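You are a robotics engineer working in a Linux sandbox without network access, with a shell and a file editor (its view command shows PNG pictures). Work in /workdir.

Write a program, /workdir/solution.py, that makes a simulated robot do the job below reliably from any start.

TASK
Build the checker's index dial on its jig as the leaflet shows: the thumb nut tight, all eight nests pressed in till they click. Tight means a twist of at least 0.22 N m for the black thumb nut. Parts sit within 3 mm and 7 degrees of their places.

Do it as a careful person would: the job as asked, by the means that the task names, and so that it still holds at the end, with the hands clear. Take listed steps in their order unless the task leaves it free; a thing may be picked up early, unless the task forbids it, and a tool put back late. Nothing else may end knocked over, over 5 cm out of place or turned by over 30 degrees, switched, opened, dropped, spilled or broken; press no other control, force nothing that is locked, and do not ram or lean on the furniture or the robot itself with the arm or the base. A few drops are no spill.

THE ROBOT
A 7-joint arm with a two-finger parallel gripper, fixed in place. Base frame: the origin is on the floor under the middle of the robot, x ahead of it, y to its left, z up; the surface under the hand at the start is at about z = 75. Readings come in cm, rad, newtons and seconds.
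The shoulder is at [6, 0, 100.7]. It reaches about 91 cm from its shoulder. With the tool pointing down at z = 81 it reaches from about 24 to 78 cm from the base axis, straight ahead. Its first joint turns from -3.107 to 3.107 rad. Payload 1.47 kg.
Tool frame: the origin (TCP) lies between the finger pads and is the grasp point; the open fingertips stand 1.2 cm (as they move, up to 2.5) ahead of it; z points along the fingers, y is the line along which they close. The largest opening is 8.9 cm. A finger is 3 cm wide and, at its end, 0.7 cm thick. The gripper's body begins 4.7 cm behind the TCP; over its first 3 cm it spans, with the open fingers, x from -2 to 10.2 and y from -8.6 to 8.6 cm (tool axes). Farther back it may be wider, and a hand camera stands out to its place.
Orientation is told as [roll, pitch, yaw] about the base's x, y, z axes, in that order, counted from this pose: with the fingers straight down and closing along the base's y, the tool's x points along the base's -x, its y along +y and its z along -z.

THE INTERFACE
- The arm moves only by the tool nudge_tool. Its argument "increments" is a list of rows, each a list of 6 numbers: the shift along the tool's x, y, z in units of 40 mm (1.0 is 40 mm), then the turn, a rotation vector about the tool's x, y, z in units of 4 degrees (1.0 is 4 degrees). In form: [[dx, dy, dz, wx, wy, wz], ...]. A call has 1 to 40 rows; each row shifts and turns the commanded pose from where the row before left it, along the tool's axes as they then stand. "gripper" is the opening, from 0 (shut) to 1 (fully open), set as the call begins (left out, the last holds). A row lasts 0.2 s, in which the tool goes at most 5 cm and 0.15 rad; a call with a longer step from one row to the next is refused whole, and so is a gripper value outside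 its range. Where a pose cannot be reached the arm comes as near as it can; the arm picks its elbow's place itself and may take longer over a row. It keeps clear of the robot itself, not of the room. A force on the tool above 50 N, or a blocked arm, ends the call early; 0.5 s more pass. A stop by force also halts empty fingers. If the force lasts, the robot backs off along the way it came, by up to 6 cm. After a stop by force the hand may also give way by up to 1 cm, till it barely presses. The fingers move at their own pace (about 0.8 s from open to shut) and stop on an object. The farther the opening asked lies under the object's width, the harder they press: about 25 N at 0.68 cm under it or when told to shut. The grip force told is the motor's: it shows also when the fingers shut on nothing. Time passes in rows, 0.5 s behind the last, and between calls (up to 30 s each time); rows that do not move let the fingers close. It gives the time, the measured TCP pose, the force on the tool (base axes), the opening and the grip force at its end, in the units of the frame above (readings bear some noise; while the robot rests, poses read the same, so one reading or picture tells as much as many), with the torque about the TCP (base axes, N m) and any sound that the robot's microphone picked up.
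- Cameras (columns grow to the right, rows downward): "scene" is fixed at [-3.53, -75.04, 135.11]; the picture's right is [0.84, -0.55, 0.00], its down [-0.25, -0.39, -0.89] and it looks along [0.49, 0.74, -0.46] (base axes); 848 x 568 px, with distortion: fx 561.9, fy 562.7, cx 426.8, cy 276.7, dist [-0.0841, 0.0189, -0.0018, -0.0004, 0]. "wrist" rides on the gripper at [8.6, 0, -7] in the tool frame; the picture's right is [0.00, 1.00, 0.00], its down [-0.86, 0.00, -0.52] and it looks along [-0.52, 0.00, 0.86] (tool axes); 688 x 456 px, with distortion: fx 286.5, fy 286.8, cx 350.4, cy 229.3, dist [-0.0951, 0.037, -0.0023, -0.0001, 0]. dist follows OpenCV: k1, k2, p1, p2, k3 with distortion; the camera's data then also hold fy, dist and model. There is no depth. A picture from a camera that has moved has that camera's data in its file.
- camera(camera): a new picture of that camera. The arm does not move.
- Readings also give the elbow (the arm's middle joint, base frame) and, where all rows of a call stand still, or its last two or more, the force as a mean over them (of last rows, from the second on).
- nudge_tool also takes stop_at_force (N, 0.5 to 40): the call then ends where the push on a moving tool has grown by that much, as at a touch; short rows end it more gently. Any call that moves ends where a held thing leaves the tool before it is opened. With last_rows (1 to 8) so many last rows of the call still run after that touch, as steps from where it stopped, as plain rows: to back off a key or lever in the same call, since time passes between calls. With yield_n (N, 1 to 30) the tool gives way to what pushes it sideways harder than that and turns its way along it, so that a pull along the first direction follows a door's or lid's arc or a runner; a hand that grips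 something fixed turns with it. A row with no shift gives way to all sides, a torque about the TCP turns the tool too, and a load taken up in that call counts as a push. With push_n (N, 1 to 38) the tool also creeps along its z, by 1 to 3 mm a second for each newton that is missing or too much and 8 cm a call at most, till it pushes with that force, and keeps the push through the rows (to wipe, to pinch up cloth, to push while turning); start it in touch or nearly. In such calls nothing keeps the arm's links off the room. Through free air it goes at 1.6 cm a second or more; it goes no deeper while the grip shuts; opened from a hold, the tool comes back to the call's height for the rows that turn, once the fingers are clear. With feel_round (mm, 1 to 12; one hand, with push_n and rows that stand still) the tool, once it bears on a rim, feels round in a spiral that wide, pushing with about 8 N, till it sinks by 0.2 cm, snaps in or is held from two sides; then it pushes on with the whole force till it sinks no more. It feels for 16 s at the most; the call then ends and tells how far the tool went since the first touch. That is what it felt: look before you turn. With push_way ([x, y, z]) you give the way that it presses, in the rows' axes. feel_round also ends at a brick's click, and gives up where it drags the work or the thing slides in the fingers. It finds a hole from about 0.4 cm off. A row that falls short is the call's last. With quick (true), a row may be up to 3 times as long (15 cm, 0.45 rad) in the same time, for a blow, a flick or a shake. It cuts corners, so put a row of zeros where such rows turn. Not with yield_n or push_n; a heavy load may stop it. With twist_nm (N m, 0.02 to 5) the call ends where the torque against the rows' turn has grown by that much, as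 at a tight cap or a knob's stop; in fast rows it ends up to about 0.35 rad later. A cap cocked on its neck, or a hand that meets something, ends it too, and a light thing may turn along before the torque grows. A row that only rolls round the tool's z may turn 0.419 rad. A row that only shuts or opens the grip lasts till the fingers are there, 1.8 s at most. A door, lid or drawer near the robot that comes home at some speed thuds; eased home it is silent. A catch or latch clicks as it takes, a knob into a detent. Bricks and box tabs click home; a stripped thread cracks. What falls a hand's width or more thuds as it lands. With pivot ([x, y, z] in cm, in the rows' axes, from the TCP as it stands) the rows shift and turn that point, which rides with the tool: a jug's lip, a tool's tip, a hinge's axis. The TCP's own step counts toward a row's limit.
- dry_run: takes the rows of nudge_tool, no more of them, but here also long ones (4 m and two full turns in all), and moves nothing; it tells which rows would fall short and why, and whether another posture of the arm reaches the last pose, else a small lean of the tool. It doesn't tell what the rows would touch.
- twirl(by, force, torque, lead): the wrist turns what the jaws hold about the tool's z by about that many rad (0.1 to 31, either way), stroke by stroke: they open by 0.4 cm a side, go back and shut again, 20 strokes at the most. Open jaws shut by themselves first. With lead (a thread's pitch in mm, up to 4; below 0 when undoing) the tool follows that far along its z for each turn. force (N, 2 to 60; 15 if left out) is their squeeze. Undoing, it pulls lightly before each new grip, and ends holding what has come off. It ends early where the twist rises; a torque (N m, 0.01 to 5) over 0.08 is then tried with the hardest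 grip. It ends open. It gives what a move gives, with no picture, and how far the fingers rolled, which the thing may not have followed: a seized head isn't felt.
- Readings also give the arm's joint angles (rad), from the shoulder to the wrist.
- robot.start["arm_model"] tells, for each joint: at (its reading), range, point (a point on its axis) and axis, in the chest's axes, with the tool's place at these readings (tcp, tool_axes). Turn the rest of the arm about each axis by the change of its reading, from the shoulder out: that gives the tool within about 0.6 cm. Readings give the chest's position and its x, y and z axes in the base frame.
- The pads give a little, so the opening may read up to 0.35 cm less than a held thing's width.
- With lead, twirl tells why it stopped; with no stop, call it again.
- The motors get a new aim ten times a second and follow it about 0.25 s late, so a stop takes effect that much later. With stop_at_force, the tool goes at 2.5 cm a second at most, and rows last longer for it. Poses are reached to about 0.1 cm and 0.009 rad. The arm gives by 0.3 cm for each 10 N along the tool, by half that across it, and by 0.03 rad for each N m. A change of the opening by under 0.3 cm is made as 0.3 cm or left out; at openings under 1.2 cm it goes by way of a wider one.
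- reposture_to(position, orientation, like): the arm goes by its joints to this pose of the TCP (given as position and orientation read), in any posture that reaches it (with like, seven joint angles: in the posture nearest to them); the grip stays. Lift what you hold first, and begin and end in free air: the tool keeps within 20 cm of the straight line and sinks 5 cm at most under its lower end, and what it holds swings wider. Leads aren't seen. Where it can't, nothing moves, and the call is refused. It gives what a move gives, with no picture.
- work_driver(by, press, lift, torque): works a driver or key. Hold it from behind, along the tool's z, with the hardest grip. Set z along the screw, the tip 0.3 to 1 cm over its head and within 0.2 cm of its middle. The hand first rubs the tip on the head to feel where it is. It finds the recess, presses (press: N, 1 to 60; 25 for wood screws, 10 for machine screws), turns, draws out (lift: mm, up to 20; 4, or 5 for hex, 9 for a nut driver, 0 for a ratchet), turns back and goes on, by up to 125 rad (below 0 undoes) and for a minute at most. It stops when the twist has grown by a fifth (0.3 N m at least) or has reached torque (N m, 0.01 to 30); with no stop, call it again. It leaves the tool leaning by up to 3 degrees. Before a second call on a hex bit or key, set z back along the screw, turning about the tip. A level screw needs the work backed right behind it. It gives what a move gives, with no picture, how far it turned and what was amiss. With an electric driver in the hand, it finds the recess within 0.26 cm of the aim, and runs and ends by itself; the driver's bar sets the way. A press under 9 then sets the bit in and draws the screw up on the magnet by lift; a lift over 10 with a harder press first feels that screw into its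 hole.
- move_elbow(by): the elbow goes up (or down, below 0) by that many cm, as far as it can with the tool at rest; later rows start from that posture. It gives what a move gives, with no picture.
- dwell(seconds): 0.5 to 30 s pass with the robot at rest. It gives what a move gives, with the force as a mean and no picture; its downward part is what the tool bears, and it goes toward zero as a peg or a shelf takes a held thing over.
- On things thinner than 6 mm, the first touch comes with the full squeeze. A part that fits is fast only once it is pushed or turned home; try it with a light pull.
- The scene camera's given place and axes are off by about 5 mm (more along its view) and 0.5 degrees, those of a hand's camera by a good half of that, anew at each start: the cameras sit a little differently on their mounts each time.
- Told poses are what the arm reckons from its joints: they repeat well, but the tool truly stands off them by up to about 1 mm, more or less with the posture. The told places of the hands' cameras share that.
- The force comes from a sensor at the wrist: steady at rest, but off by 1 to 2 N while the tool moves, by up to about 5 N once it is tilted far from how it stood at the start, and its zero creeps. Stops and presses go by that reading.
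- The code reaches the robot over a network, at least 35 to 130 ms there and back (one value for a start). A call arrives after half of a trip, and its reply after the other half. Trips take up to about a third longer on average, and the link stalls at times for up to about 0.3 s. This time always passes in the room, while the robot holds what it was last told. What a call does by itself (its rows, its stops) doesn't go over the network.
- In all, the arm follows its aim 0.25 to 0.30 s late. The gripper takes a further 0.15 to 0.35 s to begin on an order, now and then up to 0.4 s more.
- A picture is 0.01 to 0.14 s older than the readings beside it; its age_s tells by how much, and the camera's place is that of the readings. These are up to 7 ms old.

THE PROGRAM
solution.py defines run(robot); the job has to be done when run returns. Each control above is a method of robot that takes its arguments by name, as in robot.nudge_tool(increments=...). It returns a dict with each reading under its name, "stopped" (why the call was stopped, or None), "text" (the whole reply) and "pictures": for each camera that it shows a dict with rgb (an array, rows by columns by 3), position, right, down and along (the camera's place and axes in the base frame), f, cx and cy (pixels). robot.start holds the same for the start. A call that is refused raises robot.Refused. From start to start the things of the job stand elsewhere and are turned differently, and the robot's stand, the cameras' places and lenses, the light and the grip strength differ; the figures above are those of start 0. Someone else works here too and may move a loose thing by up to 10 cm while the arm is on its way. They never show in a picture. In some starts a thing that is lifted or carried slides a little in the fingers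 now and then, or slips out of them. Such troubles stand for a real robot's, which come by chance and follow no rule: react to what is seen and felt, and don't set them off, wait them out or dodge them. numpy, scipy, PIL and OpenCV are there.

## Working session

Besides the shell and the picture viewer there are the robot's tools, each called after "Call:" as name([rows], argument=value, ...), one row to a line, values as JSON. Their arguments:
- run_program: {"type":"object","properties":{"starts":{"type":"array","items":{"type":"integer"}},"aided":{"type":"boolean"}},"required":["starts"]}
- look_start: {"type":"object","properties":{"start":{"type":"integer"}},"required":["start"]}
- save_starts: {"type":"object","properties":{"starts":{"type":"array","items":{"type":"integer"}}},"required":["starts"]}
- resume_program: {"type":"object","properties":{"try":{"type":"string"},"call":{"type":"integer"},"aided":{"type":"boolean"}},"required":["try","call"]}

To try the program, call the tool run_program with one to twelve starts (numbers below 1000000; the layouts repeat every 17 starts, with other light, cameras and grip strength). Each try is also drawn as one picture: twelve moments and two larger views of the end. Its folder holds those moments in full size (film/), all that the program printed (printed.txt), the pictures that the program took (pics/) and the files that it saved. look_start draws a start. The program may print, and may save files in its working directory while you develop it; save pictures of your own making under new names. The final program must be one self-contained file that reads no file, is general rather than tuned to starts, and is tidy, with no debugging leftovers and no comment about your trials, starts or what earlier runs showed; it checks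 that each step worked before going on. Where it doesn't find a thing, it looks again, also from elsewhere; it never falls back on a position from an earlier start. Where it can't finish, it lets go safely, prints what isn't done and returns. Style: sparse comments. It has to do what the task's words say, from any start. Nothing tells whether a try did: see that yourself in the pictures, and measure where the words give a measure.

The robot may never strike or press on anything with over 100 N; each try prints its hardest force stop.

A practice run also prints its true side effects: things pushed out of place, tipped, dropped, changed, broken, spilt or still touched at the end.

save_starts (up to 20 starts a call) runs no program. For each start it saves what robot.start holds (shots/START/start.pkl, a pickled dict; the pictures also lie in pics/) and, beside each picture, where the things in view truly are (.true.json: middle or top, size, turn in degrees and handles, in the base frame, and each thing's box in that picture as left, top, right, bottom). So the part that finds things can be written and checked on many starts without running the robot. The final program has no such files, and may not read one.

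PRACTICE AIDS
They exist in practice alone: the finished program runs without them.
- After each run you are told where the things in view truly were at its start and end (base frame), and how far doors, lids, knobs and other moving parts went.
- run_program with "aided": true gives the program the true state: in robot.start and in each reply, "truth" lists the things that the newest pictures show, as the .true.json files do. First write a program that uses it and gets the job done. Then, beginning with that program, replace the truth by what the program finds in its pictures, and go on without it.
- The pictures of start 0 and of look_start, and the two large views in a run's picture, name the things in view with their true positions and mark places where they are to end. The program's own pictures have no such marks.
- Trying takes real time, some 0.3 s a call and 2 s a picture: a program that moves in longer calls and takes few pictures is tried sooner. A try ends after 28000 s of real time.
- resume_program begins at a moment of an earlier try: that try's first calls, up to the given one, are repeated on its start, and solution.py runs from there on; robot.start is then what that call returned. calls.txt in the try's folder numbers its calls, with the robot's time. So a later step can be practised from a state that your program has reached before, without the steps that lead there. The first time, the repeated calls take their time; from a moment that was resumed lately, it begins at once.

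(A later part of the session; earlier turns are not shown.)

```bash
cd /workdir; cat dev/src/f_station.py
```

```text
# ---------------------------------------------------------------- the station

BENCH_AREA = (-47, 51, -22, 30)


class Station:
    """Knows what stands where on the bench, and moves the hand clear of it."""

    def __init__(self, arm):
        self.arm = arm
        self.random = np.random.default_rng(0)
        self.jig = None
        self.fixed, self.loose = [], []
        self.held = None            # its pose is counted from the tool
        self.first_views = []
        self.strays = []            # where fallen parts were thought to be
        self.trail = deque(maxlen=6)

    def solids(self, but=None):
        things = [thing for thing in self.fixed + self.loose if thing is not but]
        return [COLUMN, CHECKER.at(self.jig)] + [solid for thing in things for solid in thing.solids()]

    def screens(self):
        return [s for thing in self.fixed for s in thing.solids() if s.T[2, 3] + s.half[2] > BENCH + 9]

    def holding(self):
        return self.held is not None and self.arm.gap > span(self.held.kind, inv(self.held.T)) - 0.5

    def riding_points(self):
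        load = [solid.skin(1.5) for solid in self.held.solids()] if self.held else []
        return np.vstack([hand_points(round(self.arm.gap, 1), 1.5), *load])

    def way_to(self, goal, margin=0.0):
        solids = [solid if solid is COLUMN else solid.grown(margin) for solid in self.solids()]
        solids.append(box(-100, 100, -100, 100, 0, BENCH + 3))
        return route(self.arm.aim, goal, self.trail, self.riding_points(), solids)

    def follow(self, way):
        if way is None:
            raise Trouble('there is no clear way for the hand')
        for state in way:
            self.trail.append(self.arm.aim)
            if not self.arm.glide(state, 3.5 if self.held else 4.5):
                if self.held and not self.holding():
                    raise Trouble('the part slipped out of the fingers')
                back = self.trail[-1] - self.arm.aim
                self.arm.move(self.arm.aim + back / max(4 * effort(back, 0), 1), 2)
                raise Trouble('the hand was held up on its way')

    def travel(self, goal):
        self.follow(self.way_to(goal))

    def rest(self):
        side = azimuth(self.arm.aim)
        return near_robot(side, self.arm.aim[3] - side, 32, 33)

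    def set_jaws(self, opening):
        """Changes the opening of the empty hand where there is room for that."""
        swept = np.vstack([hand_points(round(gap, 1), 1.5) for gap in np.linspace(self.arm.gap, opening, 5)])
        states = np.array([above(self.arm.aim, height) for height in (0, 3, 6, 12)] + [self.rest()])
        roomy = reachable(states) & (gaps(states, swept, self.solids()).min(1) > 1)
        if abs(opening - self.arm.gap) > 0.3 and not roomy[0]:
            self.travel(states[np.argmax(roomy) or -1])
        self.arm.grip(opening)

    def look(self, target, reach, worth, margin=0.0):
        """Takes a picture of the target from the place whose view is worth the most, if there is one."""
        lens = apply(inv(self.arm.view.tool), self.arm.view.T[:3, 3])
        states = []
        for turn, lean, ahead, aside in product(rad(np.arange(20, 341, 40)), rad([0, -15, 15, 30]),
                                                (0.2, 0.5), (0, -0.5, 0.5)):
            state = np.r_[0, 0, 0, azimuth(target) + turn, lean, 0]
            ray = np.array([-ahead, aside, 1])
            state[:3] = target - apply(tool_pose(state), lens + reach * ray / norm(ray))
            states.append(state)
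        states = np.array(states)
        room = gaps(states, self.riding_points(), self.solids()).min(1)
        states = states[reachable(states) & (states[:, 2] > BENCH + 9) & (room > MARGIN + 0.5 + margin)]
        scores = np.array([worth(self.arm.view.moved(tool_pose(state))) for state in states])
        states, scores = states[scores > 0], scores[scores > 0]
        scores = scores / scores.max(initial=1e-9) - 0.04 * effort(states, self.arm.aim) - 0.2 * np.abs(states[:, 4])
        for state in states[np.argsort(-scores)[:9:3]]:
            way = self.way_to(state, margin)
            if way is not None:
                self.follow(way)
                return self.arm.picture()
        return None

    def sweep(self, radius, height):
        """Pictures from an arc close to the robot, where nothing on the bench is in the way."""
        arm, views = self.arm, []
        sides = rad([-50, -10, 30, 70])[::1 if azimuth(arm.state) < rad(10) else -1]
        turn = rad(25 if arm.state[3] - azimuth(arm.state) < np.pi else 335)
        for side in (azimuth(arm.state), *sides):
            arm.glide(near_robot(side, turn, radius, height))
            if side in sides:
                views.append(arm.picture())
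        return views

    def find_jig(self):
        """Finds the jig and what stands by it, and calibrates the camera on it. Gives the pictures taken."""
        views = []
        for radius, height in ((30, 35), (33, 43), (27, 29)):
            views += self.sweep(radius, height)
            score, self.jig = search(views, JIG, pose(z=BENCH), (10, 80, -60, 70), cell=0.35, count=1)[0]
            if score < 0.5:
                continue
            self.find_furniture(views)
            close = self.circle_jig()
            for group in (close, close + views):
                self.arm.mounting, self.jig, share = calibrate(group, self.jig)
            for view in close + views:
                view.mount(*self.arm.mounting)
            if share > 0.6:
                self.find_furniture(views + close)
                return views + close
        raise GiveUp('the jig was not found')

    def circle_jig(self):
        middle, outline = apply(self.jig, [4.5, 0, 1.2]), apply(self.jig, JIG.outline[:, :3])
        stations = [(20, 30), (100, 22), (180, 24), (260, 22), (340, 24)]
        views = []
        for turn, reach in stations[::1 if self.arm.state[3] - azimuth(self.arm.state) < np.pi else -1]:
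            def worth(view):
                return view.sees(outline).mean() * np.exp(-abs(state_of(view.tool)[3] - azimuth(middle) - rad(turn)))
            views.append(self.look(middle, reach, worth, margin=1.5))
        return [view for view in views if view]

    def find_furniture(self, views):
        _, leaflet = search(views, LEAFLET, self.jig, (-45, 20, 0, 26), yaws=rad(np.arange(-8, 8.1)), count=1)[0]
        _, mast = search(views, MAST, self.jig, (12, 45, 5, 28), yaws=[0], count=1)[0]
        self.fixed[:3] = Thing(JIG, self.jig), Thing(LEAFLET, leaflet), Thing(MAST, mast)

    def cover(self, views, times):
        """Adds pictures, from other places each time, till every spot of the bench shows in that many."""
        views, screens = list(views), self.screens()
        spots = plane_grid(self.jig, (-44, 47, -17, 25), 1.0, 3.0).reshape(-1, 3)
        spots = spots[np.min([s.gap(spots) for thing in self.fixed for s in thing.solids()], axis=0) > 1.5]
        spots = spots[norm(spots - SHOULDER, axis=1) < 90]

        def shown(view):
            sight = view.T[:3, 3] - spots
            return view.sees(spots, screens) & (norm(sight, axis=1) < np.minimum(46, sight[:, 2] / 0.78))

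        def worth(view):
            fresh = min([distance(view.T, other.T) / 10 for other in views] + [1])
            return fresh * ((shown(view) & (counts < times)).sum() - 2)
        counts = sum(map(shown, views), np.zeros(len(spots), int))
        while (counts < times).any():
            near = (norm(spots[counts < times, None] - spots, axis=2) < 16) & (counts < times)
            pull = np.exp(-norm(spots[counts < times] - self.arm.state[:3], axis=1) / 60)
            near = near[np.argmax(near.sum(1) * pull)]
            view = self.look(spots[near].mean(0), self.random.uniform(30, 38), worth)
            views += [view] if view else []
            counts += shown(view) if view and (shown(view) & (counts < times)).any() else near
        return views

    def survey(self, wanted, views=()):
        """Looks over the whole bench and lists the loose things that stand flat on it."""
        self.set_jaws(FULL_OPENING)
        views = self.cover(views, 1)
        self.first_views = self.first_views or views
        self.loose = []
        for kind, count in wanted.items():
            self.loose += self.identify(views, kind, count)
        return views

    def identify(self, views, kind, count):
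        if kind is DOWEL:
            blocks = [thing for thing in self.loose if thing.kind is BLOCK]
            return [Thing(DOWEL, block.T @ pose(x, 0, 0.5)) for block in blocks for x in (-2.2, 2.2)]
        known = [solid for thing in self.fixed + self.loose for solid in thing.solids()]
        frame, found = raised(self.jig, 0.3 if kind is NEST else 0), []
        for score, T in search(views, kind, frame, BENCH_AREA, [s.grown(0.3) for s in known], count=count + 14):
            floors = [thing.solids()[0] for thing in self.loose if thing.kind is TRAY]
            T[2, 3] = BENCH + 0.3 * any(floor.gap(T[:3, 3]) < 0.1 for floor in floors)
            T, share = fit(views, kind, T, (0.5, 0.5, 0, 0, 0, 0.1 * bool(kind.period)), (3, 2), known)
            if score > 0.3 and share > 0.5 and has_colour(face_colour(views, kind, T, known), kind.colour):
                found.append((score * share, dial_by_its_dowel_holes(views, T) if kind is DIAL else T))
        return [Thing(kind, T) for _, T in sorted(found, key=lambda hit: -hit[0])[:count]]

    def novelty(self, merit, kind, T):
        """What is left of a fit's merit beyond the edges that were there before anything fell."""
        solids = self.solids()
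        views = nearest_views(self.first_views, apply(T, kind.middle) + UP, solids)
        return merit - 0.8 * max(agreement(views, kind, T, solids), 0)

    def suspects(self, kind, views, guesses):
        """(merit, pose) for the places where the pictures seem to show a fallen part; the best first."""
        solids = self.solids()
        low, high = (grounded(plane_grid(self.jig, BENCH_AREA, z, 0.25), solids) for z in (1, 20))
        points = np.vstack([ground[fresh & coloured(views, kind, ground + height * UP, solids)] + 0.5 * UP
                            for ground, fresh in ((low, True), (high, (high > low).any(-1)))
                            for height in (0.5, kind.level - 0.05)])
        centres = patches(points[self.in_the_open(kind, points)], max(kind.radius, 2.5))
        starts = [search_tumbled(views, kind, centre, solids) for centre in centres] + [guesses]
        hits = [fit_tumbled(views, kind, start, solids) for start in starts]
        hits = [(self.novelty(merit, kind, T), T) for merit, T in hits
                if merit > 0.2 and self.in_the_open(kind, apply(T, kind.middle))]
        return sorted((hit for hit in hits if hit[0] > 0.12), key=lambda hit: -hit[0])

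    def find_stray(self, kind, views, guesses):
        """Looks for a part that has fallen anywhere and in any way. The guesses are poses to try besides."""
        tried, seen = [], []
        for _, T in self.suspects(kind, self.cover(views + self.circle_jig(), 2), guesses):
            if len(tried) == 5 or any(rank > 0.35 for rank, _ in seen):
                break
            if all(distance(T, other) > 3 for other in tried):
                tried.append(T)
                merit, thing = self.inspect(kind, T)
                merit = merit > 0.3 and self.novelty(merit, kind, thing.T)
                if merit > 0.22:
                    seen.append((merit - 0.04 * sum(norm(spot - thing.middle) < 1 for spot in self.strays), thing))
        _, thing = max(seen, key=lambda hit: hit[0], default=(0, None))
        self.strays += [thing.middle] if thing else []
        return thing

    def in_the_open(self, kind, points):
        """Which points are over the bench, but not over the leaflet, the mast or a mounted part of that kind."""
        u, v, _ = np.moveaxis(apply(inv(self.jig), points), -1, 0)
        taken = [solid.grown(0.4) for thing in self.fixed if thing.kind in (LEAFLET, MAST, kind)
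                 for solid in thing.solids()]
        return (u > -44.5) & (u < 48.5) & (v > -19.6) & (grounded(points, taken)[..., 2] == BENCH)

    def inspect(self, kind, T):
        """Looks closely, from three sides, at a part that lies about there. Gives the fit's merit and the thing."""
        views, solids, middle = [], self.solids(), apply(T, kind.middle)
        around = middle + (kind.radius + 1) * circle(1, 0, n=8)[:, :3] + UP

        def worth(view):
            sight = unit(view.T[:3, 3] - middle)
            fresh = min([norm(sight - unit(other.T[:3, 3] - middle)) for other in views] + [0.7])
            return view.sees(around, solids).mean() ** 2 * sight[2] * fresh
        for _ in range(3):
            views += filter(None, [self.look(middle, 19 + kind.radius, worth) or self.look(middle, 30, worth)])
        merit, T = fit_tumbled(views, kind, [T] + search_tumbled(views, kind, middle, solids), solids)
        if T is None or not self.in_the_open(kind, apply(T, kind.middle)):
            return 0.0, None
        if kind in TWO_FACED and T[2, 2] < 0:
            T = flipped(kind, T)
        if kind is DIAL:
            T = dial_by_its_dowel_holes(views, T)
        flat = pose(*grounded(T[:3, 3], [s for s in solids if s.half[:2].min() > 4]), yaw_of(T))
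        if tilt_of(T) < rad(4) and distance(T, flat) < 0.25:
            return merit, Thing(kind, flat, stray=kind is DOWEL)
        return merit, Thing(kind, T, stray=True)
```

```bash
cd /workdir; cat dev/src/g_job.py
```

```text
# ---------------------------------------------------------------- the job

@dataclass
class Step:
    title: str
    kind: Kind
    place: np.ndarray           # in the jig's frame
    entry: float                # how far over its place the part may first touch


STEPS = [Step('thrust ring on the spindle', THRUST_RING, pose(z=2.0), 7.5),
         Step('hub on the key', HUB, pose(z=3.0), 6.5),
         *[Step(f'dowel {n} in the hub', DOWEL, pose(x, 0, 3.0), 2.4)
           for n, x in ((1, -DOWEL_CIRCLE), (2, DOWEL_CIRCLE))],
         Step('dial on the dowels', DIAL, pose(z=5.4), 4.1),
         Step('clamp ring on the dial', CLAMP_RING, pose(z=7.6), 1.9),
         Step('thumb nut tight', NUT, pose(z=8.6), 0.9),
         *[Step(f'nest {n} clicked in', NEST, pose(*NEST_PLACES[k], 5.4), 0.8) for n, k in enumerate(range(8), 1)],
         Step('gate on the post', GATE, pose(POST, 0, 7.8), 2.2)]
LEANS = rad([0, -8, 8, -16, 16, -24, 24, 32, 40])
CARRY = BENCH + 13


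def persist(title, action):
    for attempt in range(8):
        try:
            return action(attempt > 0)
        except Trouble as trouble:
            print(f'{title}: {trouble}')
    raise GiveUp(f'{title} failed again and again')


class Job(Station):
    def __init__(self, robot):
        super().__init__(Arm(robot))
        self.left = list(STEPS)
        self.origin = None          # the held thing as it stood before
        self.astray = False         # whether the present step's part may be anywhere

    def build(self):
        persist('finding the parts', lambda again: self.survey(self.wanted(), self.find_jig()))
        while self.left:
            step, self.astray, self.arm.sounds = self.left[0], False, ''
            persist(step.title, lambda again: again and self.recover(step) or self.mount(step))
            self.left.pop(0)

    def stand_down(self):
        """Lets go of whatever is held and takes the hand away from the work."""
        try:
            self.put_back()
            if self.fixed:
                self.travel(self.rest())
        except (Trouble, self.arm.robot.Refused):
            if self.holding():
                self.lower(BENCH)
                self.release()

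    def wanted(self):
        kinds = [step.kind for step in self.left] + [TRAY, BLOCK]
        order = TRAY, DIAL, HUB, THRUST_RING, GATE, BLOCK, DOWEL, NEST, CLAMP_RING, NUT
        return {kind: kinds.count(kind) for kind in order if kind in kinds}

    def place_of(self, step):
        if step.kind is NEST:
            dial = next(thing.T for thing in self.fixed if thing.kind is DIAL)
            return self.jig @ pose(yaw=wrap(yaw_of(inv(self.jig) @ dial), np.pi)) @ step.place
        return self.jig @ step.place

    def recover(self, step):
        """Frees the hand and finds the parts anew. True if the step's part turns out to sit at its place."""
        kind, place = step.kind, self.place_of(step)
        self.put_back()
        if self.astray and kind is not NUT and self.confirm(kind, place):
            return True
        before = [thing.T for thing in self.loose if thing.kind is kind and not thing.stray]
        views = self.survey(self.wanted())
        if self.astray:
            new = [thing for thing in self.loose if thing.kind is kind and kind is not DOWEL
                   and all(distance(thing.T, T) > 0.7 for T in before)]
            merit = 0
            if len(new) == 1:
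                self.loose.remove(new[0])
                merit, thing = self.inspect(kind, new[0].T)
            if merit < 0.45:
                guesses = [raised(place, z) for z in np.arange(0, step.entry + 0.3, 0.4)]
                thing = self.find_stray(kind, views, guesses) or (new[0] if len(new) == 1 else None)
            self.loose += [thing] if thing else []
        return False

    def mount(self, step):
        things = [thing for thing in self.loose if thing.kind is step.kind]
        for thing in sorted(things, key=lambda thing: (not thing.stray, distance(thing.T, self.jig))):
            place = self.take(thing, self.place_of(step))
            if self.held:
                break
        else:
            self.astray = True
            raise Trouble('the part is not in sight')
        self.arm.sounds = ''
        if step.kind is NUT:
            self.screw_on(place)
        else:
            self.insert(place, step.entry)
        self.release()
        if not self.confirm(step.kind, place):
            raise Trouble('the part is not at its place')

    # -- taking

    def take(self, thing, place):
        """Picks the thing up in a grip that suits the place. Gives the pose that it is to have there."""
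        for _ in range(5):
            if thing.lies and thing.kind is not DOWEL:
                way = choose_turn(thing, self.free_spots(thing), self.solids(but=thing))
            else:
                (cost, state, target), thing.T = self.direct_way(thing, thing.T, place)
                if cost < np.inf:
                    self.pick(thing, state)
                    return target
                way = None
            thing = self.shift(thing, *way or self.way_closer(thing, place))
        raise Trouble('the part cannot be taken')

    def direct_way(self, thing, T, place):
        """The best grasp for the thing at that pose, and the pose, which for a lying dowel tells its upper end."""
        kind, solids = thing.kind, self.solids(but=thing)
        if Thing(kind, T).lies:
            ends = Thing(kind, T), Thing(kind, flipped(kind, T))
            ways = [(choose_grasp(end, place, solids, lying_grasps(end)), end.T) for end in ends]
            return min(ways, key=lambda way: way[0][0])
        leans = {NUT: LEANS[:1], DOWEL: LEANS}.get(kind, LEANS[:7])
        return choose_grasp(Thing(kind, T), place, solids, upright_grasps(kind, leans)), T

    def free_spots(self, thing):
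        """Spots on the bench with room for the thing, in easy reach; the best first."""
        spots = plane_grid(self.jig, (-38, 42, -13, 7), 0, 3.0).reshape(-1, 3)
        room = np.min([solid.gap(spots + 0.5 * UP) for solid in self.solids(but=thing)], axis=0) - thing.kind.radius
        stretch = np.maximum(np.abs(norm((spots - SHOULDER)[:, :2], axis=1) - 45) - 10, 0)
        order = np.argsort(0.02 * norm(spots - thing.middle, axis=1) + 0.5 * stretch - np.minimum(room, 5))
        return spots[order[room[order] > 1]][:20]

    def way_closer(self, thing, place):
        """A grasp and a free spot for a thing that is too far off or lies awkwardly."""
        kind, solids = thing.kind, self.solids(but=thing)
        attitude, grasps = np.eye(4), list(upright_grasps(kind, LEANS))
        if thing.lies:
            attitude[:3, :3], grasps = thing.T[:3, :3], [*lying_grasps(thing), *end_grasps(thing)]
            attitude = pose(pitch=np.pi / 2) if kind is DOWEL else attitude
            attitude[2, 3] = 0.3 - apply(attitude, kind.rims[:, :3])[:, 2].min()
        spots = self.free_spots(thing)
        for spot, yaw in product(spots[::2], rad([0, 90, 180, 270])):
            cost, state, spot = choose_grasp(thing, pose(*spot, yaw_of(self.jig) + yaw) @ attitude, solids, grasps)
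            if cost < np.inf and (choose_turn(Thing(kind, spot), spots, solids) if thing.lies and kind is not DOWEL
                                  else self.direct_way(thing, spot, place)[0][0] < np.inf):
                return state, spot
        raise Trouble('there is no room for the hand')

    def shift(self, thing, state, spot):
        """Moves the thing to the spot and looks how it has come to rest there."""
        self.pick(thing, state)
        if not self.held:
            raise Trouble('the part is not where it was')
        self.set_down(spot)
        merit, thing = self.inspect(thing.kind, spot)
        if merit < 0.4:
            raise Trouble('the part is not where it was set down')
        self.loose.append(thing)
        return thing

    def pick(self, thing, state):
        arm, kind = self.arm, thing.kind
        grasp = inv(thing.T) @ tool_pose(state)
        width = span(kind, grasp)
        self.set_jaws(width + PLAY)
        self.travel(above(state, HOVER))
        if not thing.stray:
            self.sight(thing)
        state = state_of(thing.T @ grasp)
        reached = arm.move(above(state, 4.5)) and arm.move(state, 0.3, stop_at_force=5)
        if reached and kind is DOWEL and thing.lies:
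            reached = arm.move(above(state, -0.5), 0.05, stop_at_force=4)
        if not reached:
            if not thing.stray or arm.state[2] > state[2] + 0.25:
                raise Trouble('the fingers met something')
            arm.move(above(arm.aim, 0.1))
        arm.grip(width - 0.8)
        if kind is DOWEL and arm.gap < 0.3:
            self.release()
            self.astray |= thing.stray
            return self.loose.remove(thing)
        T, share = thing.T, 1
        if kind is not DOWEL and not thing.stray:
            T, share = fit([arm.picture()], kind, T, (0.1, 0.1, 0, 0, 0, 0.05 * bool(kind.period)), (6, 3, 2))
        if abs(arm.gap - width) > 0.4 or share < 0.4:
            raise Trouble('the fingers did not close on the part')
        self.loose.remove(thing)
        self.held, self.origin, self.astray = Thing(kind, inv(arm.tool) @ T), replace(thing, T=T), True
        self.held.T[1, 3] -= self.held.middle[1]
        if kind is NUT and norm((T - self.jig)[:2, 3]) < 0.6:
            self.unscrew()
        if not (arm.move(above(arm.aim, 2.5), 0.5, stop_at_force=20) and arm.move(above(arm.aim, HOVER - 2.5), 2)):
            raise Trouble('the part could not be lifted')

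    def sight(self, thing):
        """Takes a close picture of the thing and corrects its pose."""
        views, screens = [self.arm.picture()], self.screens()
        base = thing
        if thing.kind is DOWEL:
            base = next(other for other in self.loose if other.kind is BLOCK)
        kind, half = base.kind, base.kind.radius + 1.5
        yaws = rad([-6, 0, 6] if kind.period else [0])
        guesses = [base.T, search(views, kind, base.T, (-half, half, -half, half), screens, yaws, 1, 0.1)[0][1]]
        spread = 0.4, 0.4, 0, 0, 0, 0.08 * bool(kind.period)
        T, share = max((fit(views, kind, guess, spread, (6, 4, 3, 2), screens) for guess in guesses), key=lambda f: f[1])
        if share < 0.55 or kind is DIAL and abs(yaw_of(inv(T) @ dial_by_its_dowel_holes(views, T))) > 0.1:
            raise Trouble('the part is not where it was')
        thing.T, base.T = T @ inv(base.T) @ thing.T, T

    def check_grip(self):
        """Looks at the held thing and follows it if it has slid in the fingers."""
        arm = self.arm
        if not self.holding():
            raise Trouble('the part slipped out of the fingers')
        if tilt_of(arm.tool @ self.held.T) > rad(5):
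            return
        T, share = pose_in_hand(arm.picture(), self.held.kind, arm.tool @ self.held.T)
        if share > 0.5:
            self.held.T = inv(arm.tool) @ T
            self.held.T[1, 3] = 0

    # -- setting

    def goal_for(self, place):
        return state_of(place @ inv(self.held.T))

    def hover(self, place, least=CARRY):
        self.travel(above(self.goal_for(place), max(least - place[2, 3], HOVER)))
        self.check_grip()
        return self.goal_for(place)

    def insert(self, place, entry):
        lowest = self.goal_for(place)[2] + self.held.kind.drop
        for _ in range(3):
            goal = self.hover(place)
            self.arm.move(above(goal, entry + 0.6), 2)
            if self.slide_home(goal, max(lowest - goal[2], 0) if self.held.kind.drop else 0):
                return
            self.draw_out()
        raise Trouble('the part does not go in')

    def lower(self, height):
        self.arm.move(np.r_[self.arm.aim[:2], height, self.arm.aim[3:]], 0.1, stop_at_force=6)

    def slide_home(self, goal, drop):
        """Lowers the held thing till it is that far over its seat, and feels for the way in wherever it catches."""
        arm = self.arm
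        for _ in range(3):
            start = arm.state[2]
            self.lower(goal[2] + (drop or -0.7))
            if self.holding() and arm.state[2] > goal[2] + drop + 0.2:
                arm.press(14, feel_round=4)
            off = arm.state - goal
            if not self.holding() or norm(off[:2]) > 0.6:
                return False
            if off[2] < drop + 0.2:
                return off[2] > -0.6
            if arm.state[2] > start - 0.3:
                return False
        return False

    def touch(self, kind, place, entry):
        """Lowers the shut fingertips on the part's top. Gives how far over its seat they meet it."""
        arm = self.arm
        self.set_jaws(0)
        top = raised(place, kind.level + fingertip(0))
        tools = [top @ tool_pose([0, 0, 0, yaw, 0, 0]) @ pose(offset)
                 for yaw in rad(np.arange(0, 360, 15)) for offset in kind.offsets]
        cost, states = awkwardness(tools, 0, self.solids())
        goal = states[np.argmin(cost + 0.2 * effort(states, arm.aim))]
        self.travel(above(goal, HOVER))
        arm.move(above(goal, entry + 0.7), 2)
        self.lower(goal[2] - 0.8)
        return arm.state[2] - goal[2]

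    def click_in(self, place):
        """Presses on the nest till it clicks."""
        arm = self.arm
        if -0.3 < self.touch(NEST, place, 0.8) < 0.7:
            for push in (24, 35):
                if 'snap' not in arm.sounds:
                    arm.press(push)
        self.draw_out()
        self.set_jaws(FULL_OPENING)

    def draw_out(self):
        """Raises the hand straight up, clear of the spindle."""
        arm = self.arm
        lowest = apply(arm.tool, self.riding_points())[:, 2].min()
        if lowest < CARRY - 1:
            arm.move(above(arm.aim, 3), 0.5)
            arm.move(above(arm.aim, max(CARRY - lowest - 3, 0)), 1.5)

    def start_thread(self, place):
        """Sets the nut on the thread and turns it without letting go, till it withstands a light pull."""
        arm = self.arm
        for aside in ((0, 0), (0.2, 0), (-0.2, 0), (0, 0.2), (0, -0.2)):
            turn = azimuth(place[:3, 3]) + rad(300) - self.goal_for(place)[3]
            goal = self.hover(place @ pose(yaw=turn))
            goal[:2] += arm.tool[:2, :2] @ aside
            arm.move(above(goal, 1.6), 2)
            arm.move(above(goal, 0.3), 0.06, stop_at_force=4)
            arm.screw(rad(200), 5)
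            arm.move(above(arm.aim, 0.15), 0.1)
            low = arm.state[2]
            arm.move(above(arm.aim, 0.6), 0.05, stop_at_force=5)
            if self.holding() and arm.state[2] < low + 0.2:
                return
            self.draw_out()
        raise Trouble('the nut does not take the thread')

    def screw_on(self, place):
        arm = self.arm
        self.start_thread(place)
        self.held = None
        start, tight = arm.state[2], 0
        for _ in range(8):
            arm.twirl(12, NUT_TORQUE)
            tight += 'torque asked' in (arm.reply['stopped'] or '')
            if tight == 2 or arm.gap < 1:
                break
        if tight < 2 or arm.state[2] > start - 0.4:
            raise Trouble('the nut does not come tight')

    def unscrew(self):
        for _ in range(5):
            self.arm.twirl(-12, 1.0)
            if self.holding() and self.arm.gap < NUT.width + 0.3:
                return
        self.held = None
        raise Trouble('the nut does not come off')

    def release(self):
        if self.held:
            self.arm.grip(span(self.held.kind, inv(self.held.T)) + PLAY)
        self.held = None
        self.arm.move(above(self.arm.aim, 3), 1)
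        self.arm.move(above(self.arm.aim, 5))

    def set_down(self, spot):
        goal = self.hover(spot, BENCH)
        self.arm.move(above(goal, 2.5), 2)
        self.arm.move(above(goal, -0.4), 0.12, stop_at_force=4)
        self.release()

    def put_back(self):
        """Frees the hand: what it holds goes back to where it came from."""
        if self.holding():
            self.draw_out()
            self.set_down(self.origin.T)
            self.loose.append(self.origin)
            self.astray = self.origin.stray
        else:
            self.held = None
            self.arm.grip(min(self.arm.gap + PLAY, FULL_OPENING))
            self.draw_out()

    def confirm(self, kind, place):
        """Checks that the part sits at its place: a dowel by touch, a nest by its click, and all in a picture."""
        if kind is NEST and 'snap' not in self.arm.sounds:
            self.click_in(place)
        if kind is DOWEL:
            there = abs(self.touch(DOWEL, place, 2.4)) < 0.35
            self.draw_out()
        else:
            there = (kind is not NEST or 'snap' in self.arm.sounds) and self.seen_at(kind, place)
        if there:
            self.fixed.append(Thing(kind, place))
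            if kind in (NUT, NEST):
                self.follow_dial(self.arm.view)
        return there

    def seen_at(self, kind, place):
        points = apply(place, kind.top[:, :3])
        screens = [s.grown(-0.05) for thing in self.fixed for s in thing.solids()]
        view = self.arm.picture()
        for again in range(3):
            if again or view.sees(points, screens).mean() < 0.6:
                eye = view.T[:3, 3]
                view = self.look(points.mean(0), 20, lambda v: v.sees(points, screens).mean()
                                 * min(norm(v.T[:3, 3] - eye) / 15, 1) ** bool(again)) or view
            spread = 0.03, 0.03, 0.3, 0, 0, 0.03 * bool(kind.period)
            T, share = fit([view], kind, place, spread, (5, 3, 2), screens)
            if share > 0.6 and norm((T - place)[:2, 3]) < 0.5 and -0.65 < (T - place)[2, 3] < 0.4:
                return True
        return False

    def follow_dial(self, view):
        """The dial has some play on its dowels: its empty holes tell how it is turned now."""
        dial = next(thing for thing in self.fixed if thing.kind is DIAL)
        points = apply(dial.T, DIAL.outline[:, :3])
        bare = np.min([s.gap(points) for t in self.fixed if t.kind in (NEST, CLAMP_RING) for s in t.solids()], 0) > 0.2
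        T, share = fit([view], replace(DIAL, outline=DIAL.outline[bare]), dial.T, (0.05, 0.05, 0, 0, 0, 0.02),
                       (6, 3, 2), self.screens())
        if share > 0.6:
            dial.T = T


def run(robot):
    job = Job(robot)
    try:
        job.build()
    except (GiveUp, robot.Refused) as reason:
        print(f'Stopping: {reason}')
    finally:
        job.stand_down()
        print('Not done: ' + '; '.join(step.title for step in job.left) if job.left else 'The index dial is built.')
```

```bash
cd /workdir; cat dev/hook.py dev/drop_some.py dev/t16.py dev/t34.py dev/lg.py; cat dev/tr.sh dev/tr2.sh
```

```text
# ---- dev hook
import pickle as _pk, time as _time, sys as _sys
np.set_printoptions(precision=2, suppress=True, linewidth=190)
JOINTS, LOG, FITS, OUT = [], [], [], open('trace.txt', 'w', buffering=1)
def tr(*a): print(*a, file=OUT)
_vinit = View.__init__
def _vi(self, picture, tool, opening):
    _vinit(self, picture, tool, opening); self.n = len(LOG); LOG.append((dict(picture), tool.copy(), opening))
View.__init__ = _vi
def _save(job):
    small = [({k: (cv2.imencode('.png', v)[1] if k == 'rgb' else v) for k, v in p.items()}, T, g) for p, T, g in LOG]
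    _pk.dump(dict(views=small, mounting=job.arm.mounting, jig=job.jig, fixed=[(t.kind.name, t.T) for t in job.fixed], fits=FITS, joints=JOINTS, truth=TRUTH), open('log.pkl', 'wb'))
_fit = fit
def fit(views, kind, guess, spread, *a, **k):
    T, share = _fit(views, kind, guess, spread, *a, **k)
    who = _sys._getframe(1).f_code.co_name
    if who == '<genexpr>': who = _sys._getframe(2).f_code.co_name
    if who != 'refine': FITS.append((who, [v.n for v in views], kind.name, guess, T, share))
    ax = np.eye(3)
    if who not in ('identify', 'pose_in_hand', 'refine'): tr(f'   fit {who} #{views[-1].n} {kind.name} {share:.2f}', (T[:3, 3] - guess[:3, 3]) @ ax, np.degrees(Rotation.from_matrix(T[:3, :3] @ guess[:3, :3].T).as_rotvec() @ ax).round(1))
    return T, share
_note = Arm.note
def _n(self, reply):
    _note(self, reply)
    JOINTS.append((reply['t'], *reply['joint angles'], *self.state, *reply['ft_force'], self.gap))
    if reply.get('heard') or (reply['stopped'] and 'changed by as much' not in reply['stopped']): tr('   !', reply['t'], reply.get('heard'), (reply['stopped'] or '')[:60], reply.get('the tool went since the first touch', ''), reply.get('fingers rolled', ''), 'gap', self.gap)
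Arm.note = _n
def _wrap(cls, name, before=None, after=None):
    f = getattr(cls, name)
    def g(self, *a, **k):
        if before: before(self, *a)
        r = f(self, *a, **k)
        if after: after(self, r, *a)
        return r
    setattr(cls, name, g)
def truth(job, *names):
    for t in job.arm.robot.camera(camera='scene').get('truth') or []:
        if any(n in t['name'] for n in names): yield t
TRUTH = {}
def _pic(self):
    reply = self.robot.camera(camera='wrist')
    self.view = View(reply['pictures']['wrist'], self.tool, self.gap); self.view.mount(*self.mounting)
    TRUTH[self.view.n] = reply.get('truth')
    return self.view
Arm.picture = _pic
_pih = pose_in_hand
def pose_in_hand(view, kind, believed):
    T, share = _pih(view, kind, believed); ax = view.tool[:3, :3]
    FITS.append(('check_grip', [view.n], kind.name, believed, T, share))
    mid = apply(T, [0, 0, max(s.T[2, 3] + s.half[2] for s in kind.solids) / 2])
    tt = min(TRUTH.get(view.n) or [], key=lambda t: norm(t['centre'] - mid), default=None)
    tr(f'   hand #{view.n} {share:.2f}', ('SLID' if distance(T, believed) > 0.2 else 'kept') + f" {(T - believed)[:3, 3] @ ax} {np.degrees(Rotation.from_matrix(T[:3, :3] @ believed[:3, :3].T).as_rotvec() @ ax).round(1)}", '' if tt is None else f"err {(tt['centre'] - mid) @ ax} tilt {tt['tilt']}")
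    return T, share
def _rel(job): return (inv(job.jig) @ job.arm.tool @ job.held.T)[:3, 3] if job.held else None
JOB = []
_wrap(Job, '__init__', after=lambda j, r, *a: JOB.append(j))
_wrap(Job, 'mount', before=lambda j, s: (tr(f'== {s.title} t={j.arm.reply["t"]}'), snap(j, f'{len(STEPS) - len(j.left)}_{j.arm.reply["t"]:.0f}')))
_wrap(Job, 'pick', before=lambda j, t, s: tr('  pick', (inv(j.jig) @ t.T)[:3, 3], 'turn', np.degrees([s[3] - azimuth(s), s[4]]).round()), after=lambda j, r, *a: tr('  held', j.held and j.held.T[:3, 3], j.arm.gap))
_wrap(Arm, 'press', before=lambda a, p: tr('  caught', _rel(JOB[0])), after=lambda a, r, p: tr('  felt', p, _rel(JOB[0]) if JOB[0].held else round(a.state[2] - 84.9, 2), a.reply['ft_force']))
_wrap(Job, 'touch', after=lambda j, r, *a: tr(f'  touch {r:.2f}'))
_wrap(Arm, 'screw', before=lambda a, *k: tr('  screw', _rel(JOB[0])), after=lambda a, *k: tr('  screwed', _rel(JOB[0]), a.reply['ft_force']))
_wrap(Job, 'release', before=lambda j: tr('  release', _rel(j), j.arm.reply['ft_force']))
_wrap(Job, 'put_back', before=lambda j: tr('  PUT BACK', j.arm.reply['t'], _rel(j), j.arm.gap))
_wrap(Job, 'shift', before=lambda j, t, s, spot: tr('  SHIFT to', (inv(j.jig) @ spot)[:3, 3], 'tilt', np.degrees([tilt_of(t.T), tilt_of(spot)]).round()))
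def _insp(j, r, kind, T):
    m, t = r
    tt = t and min((x for k in range(len(LOG) - 3, len(LOG)) for x in TRUTH.get(k) or []), key=lambda x: norm(x['centre'] - t.middle), default=None)
    tr(f'  INSPECT #{len(LOG) - 3} {kind.name} {m:.2f}', t and (apply(inv(j.jig), t.middle), round(np.degrees(tilt_of(t.T))), t.stray), tt and (tt['name'], tt['centre'] - t.middle, tt['tilt']))
_wrap(Station, 'inspect', after=_insp)
_wrap(Job, 'recover', before=lambda j, s: snap(j, f'r{len(STEPS) - len(j.left)}_{j.arm.reply["t"]:.0f}'))
_wrap(Job, 'take', before=lambda j, t, p: t.stray and snap(j, f't{len(STEPS) - len(j.left)}_{j.arm.reply["t"]:.0f}'))
_wrap(Station, 'find_jig', after=lambda j, r: tr('jig', j.jig[:2, 3], np.degrees(yaw_of(j.jig)).round(1), j.arm.mounting[0] * [1, 1, 1, 57, 57, 57], [(inv(j.jig) @ t.T)[:2, 3] for t in j.fixed[1:3]]))
_wrap(Station, 'survey', after=lambda j, r, *a: tr('survey', len(LOG), [(t.kind.name[:5], *map(float, t.T[:2, 3].round(1))) for t in j.loose]))
_KINDS = {k.name: k for k in list(globals().values()) if isinstance(k, Kind)}
class _P(_pk.Pickler):
    def persistent_id(self, o):
        if isinstance(o, Kind): return ('kind', o.name)
        if isinstance(o, Step): return ('step', o.title)
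        if type(o).__name__ == 'Robot': return ('robot',)
        if isinstance(o, np.ndarray) and o.ndim == 3 and o.size > 1e5: return ('img', o.shape)
def snap(job, tag):
    m = type(_sys)('solmod'); m.__dict__.update(globals()); _sys.modules[Job.__module__] = m
    with open(f'snap_{tag}.pkl', 'wb') as f: _P(f).dump(job)
def unsnap(robot, run, tag):
    class U(_pk.Unpickler):
        def persistent_load(self, p):
            return {'kind': lambda: _KINDS[p[1]], 'robot': lambda: robot, 'img': lambda: np.zeros(p[1], np.float32), 'step': lambda: next(s for s in STEPS if s.title == p[1])}[p[0]]()
        def find_class(self, mod, name): return globals()[name] if name in ('Thing', 'Job', 'Arm', 'View', 'Solid') else super().find_class(mod, name)
    job = U(open(__import__('glob').glob(f'/workdir/runs/{run}*/snap_{tag}*.pkl')[0], 'rb')).load(); JOB.append(job)
    job.arm.model = _pk.load(open('/workdir/shots/0/start.pkl', 'rb'))['arm_model']
    return job
_print = print
def print(*a, **k):
    _print(*a, **k)
    if 'file' not in k: _print('PRINT', *a, file=OUT)
_run = run
def run(robot):
    try: _run(robot)
    finally: _save(JOB[0])
DROPS = __DROPS__
_hover = Job.hover
def hover(self, place, least=CARRY):
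    n = len(STEPS) - len(self.left)
    if least == CARRY and n in DROPS:
        DROPS.remove(n); arm = self.arm
        rng = np.random.default_rng(int(self.jig[0, 3] * 1000) + n)
        way = self.way_to(above(self.goal_for(place), max(least - place[2, 3], HOVER)))
        k = rng.integers(len(way)); self.follow(way[:k])
        a, b, f = arm.aim.copy(), way[k], rng.uniform(0.0, 0.95)
        arm.glide(a + f * (b - a))
        tr('  DROP at', _rel(self))
        arm.move(arm.aim + 0.05 * (b - a), 1, gripper=min((self.held.kind.width + 1.5) / 8.9, 1)); self.held = None
        raise Trouble('dropped on purpose')
    return _hover(self, place, least)
Job.hover = hover
_mount = Job.mount
def mount(self, step):
    if len(STEPS) - len(self.left) >= __LAST__: raise GiveUp('end of test')
    _mount(self, step)
Job.mount = mount
from lg import *
import sol, pickle
KINDS={k.name:k for k in vars(sol).values() if isinstance(k,Kind)}
def unsnap(run,tag):
    class U(pickle.Unpickler):
        def persistent_load(self,p):
            return {'kind':lambda:KINDS[p[1]],'robot':lambda:None,'img':lambda:np.zeros(p[1],np.float32),'step':lambda:next(s for s in STEPS if s.title==p[1])}[p[0]]()
        def find_class(self,mod,name): return getattr(sol,name) if name in('Thing','Job','Arm','View','Solid') else super().find_class(mod,name)
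    return U(open(glob.glob(f'/workdir/runs/{run}*/snap_{tag}*.pkl')[0],'rb')).load()
class FakeArm:
    def __init__(s,a): s.__dict__.update(a.__dict__)
    def grip(s,g): s.gap=g
    def move(s,goal,*a,**k): s.aim=s.state=goal.copy(); s.tool=tool_pose(goal); print('  move',goal); return True
    glide=move
    def straighten(s): pass
    def picture(s): s.view=s.view.moved(s.tool); return s.view
if __name__=='__main__':
    j=unsnap('015_start20','2_'); j.arm=FakeArm(j.arm); j.trail=deque(maxlen=6); print(j.arm.aim)
    r=sol.route
    def rt(a,b,t,p,so):
        try: return r(a,b,t,p,so)
        except Trouble: print('FAIL',a,b,gaps(np.array([a,b]),p,so).round(1), np.degrees([a[3]-azimuth(a),b[3]-azimuth(b)]),norm(b[:2]-SHOULDER[:2])); raise
    sol.route=rt
    j.survey({})
from t16 import *
for tag in ('t2_567','t2_934','t2_1254','t3_2957','t3_3270'):
    j=unsnap('029_start18',tag); j.arm=FakeArm(j.arm); place=j.place_of(j.left[0])
    t=next(t for t in j.loose if t.stray); t0=time.time()
    (c,s,tg),T=j.direct_way(t,t.T,place)
    f=lambda s:(apply(inv(j.jig),s[:3]).round(2),np.degrees([s[3]-azimuth(s),s[4],s[5]]).round(),(inv(tool_pose(s))@np.r_[t.middle,1])[:3].round(2))
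    print(tag,apply(inv(j.jig)@t.T,[[0,0,0],[0,0,3.8]]).round(1).tolist(),c,s is not None and f(s))
    if c==np.inf:
        try: s,spot=j.way_closer(t,place); print('  closer',f(s))
        except Trouble: print('  FAIL')
    print('   ',time.time()-t0)
import sys,glob,pickle,json,time; sys.path.insert(0,'/workdir/dev')
from sol import *
from mont import mont
np.set_printoptions(precision=3,suppress=True,linewidth=190)
def load(run):
    d=pickle.load(open(glob.glob(f'/workdir/runs/{run}*/log.pkl')[0],'rb')); V=[]
    for p,T,g in d['views']:
        if p['rgb'].ndim<3: p['rgb']=cv2.imdecode(p['rgb'],1)
        v=View(p,T,g); v.mount(*d['mounting']); v.raw=p['rgb']; v.gap=g; V.append(v)
    return d,V
def overlay(v,kind,T,half=None,zoom=4,reach=3,screens=(),size=None,gain=1,tum=False):
    P=v.project(apply(T,kind.outline[:,:3])); c=(P.min(0)+P.max(0))/2
    half=half or (P.max(0)-P.min(0)).max()/2+12
    if size: zoom=size/2/half
    M=np.array([[zoom,0,zoom*(half-c[0])],[0,zoom,zoom*(half-c[1])]]); n=int(2*half*zoom)
    im=cv2.warpAffine(np.clip(255*(v.raw[...,::-1]/255.)**(1/gain),0,255).astype(np.uint8),M,(n,n),flags=cv2.INTER_CUBIC)
    pts,at,ac,good=v.trace(kind.all_edges if tum else kind.edges,T,reach,screens); P=v.project(apply(T,pts)); shown=range(len(P))
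    f=lambda p:tuple((16*(M@np.r_[p,1])).round().astype(int))
    for i,a,g in zip(shown,at,good):
        cv2.circle(im,f(P[i]),24,(0,255,0),-1,cv2.LINE_AA,4)
        if g: cv2.circle(im,f(a),20,(0,0,255),-1,cv2.LINE_AA,4)
    return im
#!/bin/bash
# short view of traces: only the unusual lines
for d in /workdir/runs/$1*; do echo "#### $(basename $d) $(tail -1 $d/calls.txt)"; awk '/^==/{h=$0;next} /SLID|DROP|PRINT|PUT BACK|SHIFT|INSPECT|hand #[0-9]+ 0\.[0-5]|confirm.* 0\.[0-5][0-9] \[|limit|left|blocked|thud|crack/{if(h)print h;h="";print substr($0,1,170)}' $d/trace.txt; grep -i -A8 traceback $d/printed.txt; done
#!/bin/bash
for d in /workdir/runs/$1*; do echo "### $(basename $d)"; grep -E "DROP|PRINT|INSPECT|SHIFT|SLID|blocked|limit" $d/trace.txt | sed 's/array//g; s/  */ /g' | cut -c1-150;  grep -i -A8 traceback $d/printed.txt; done
```

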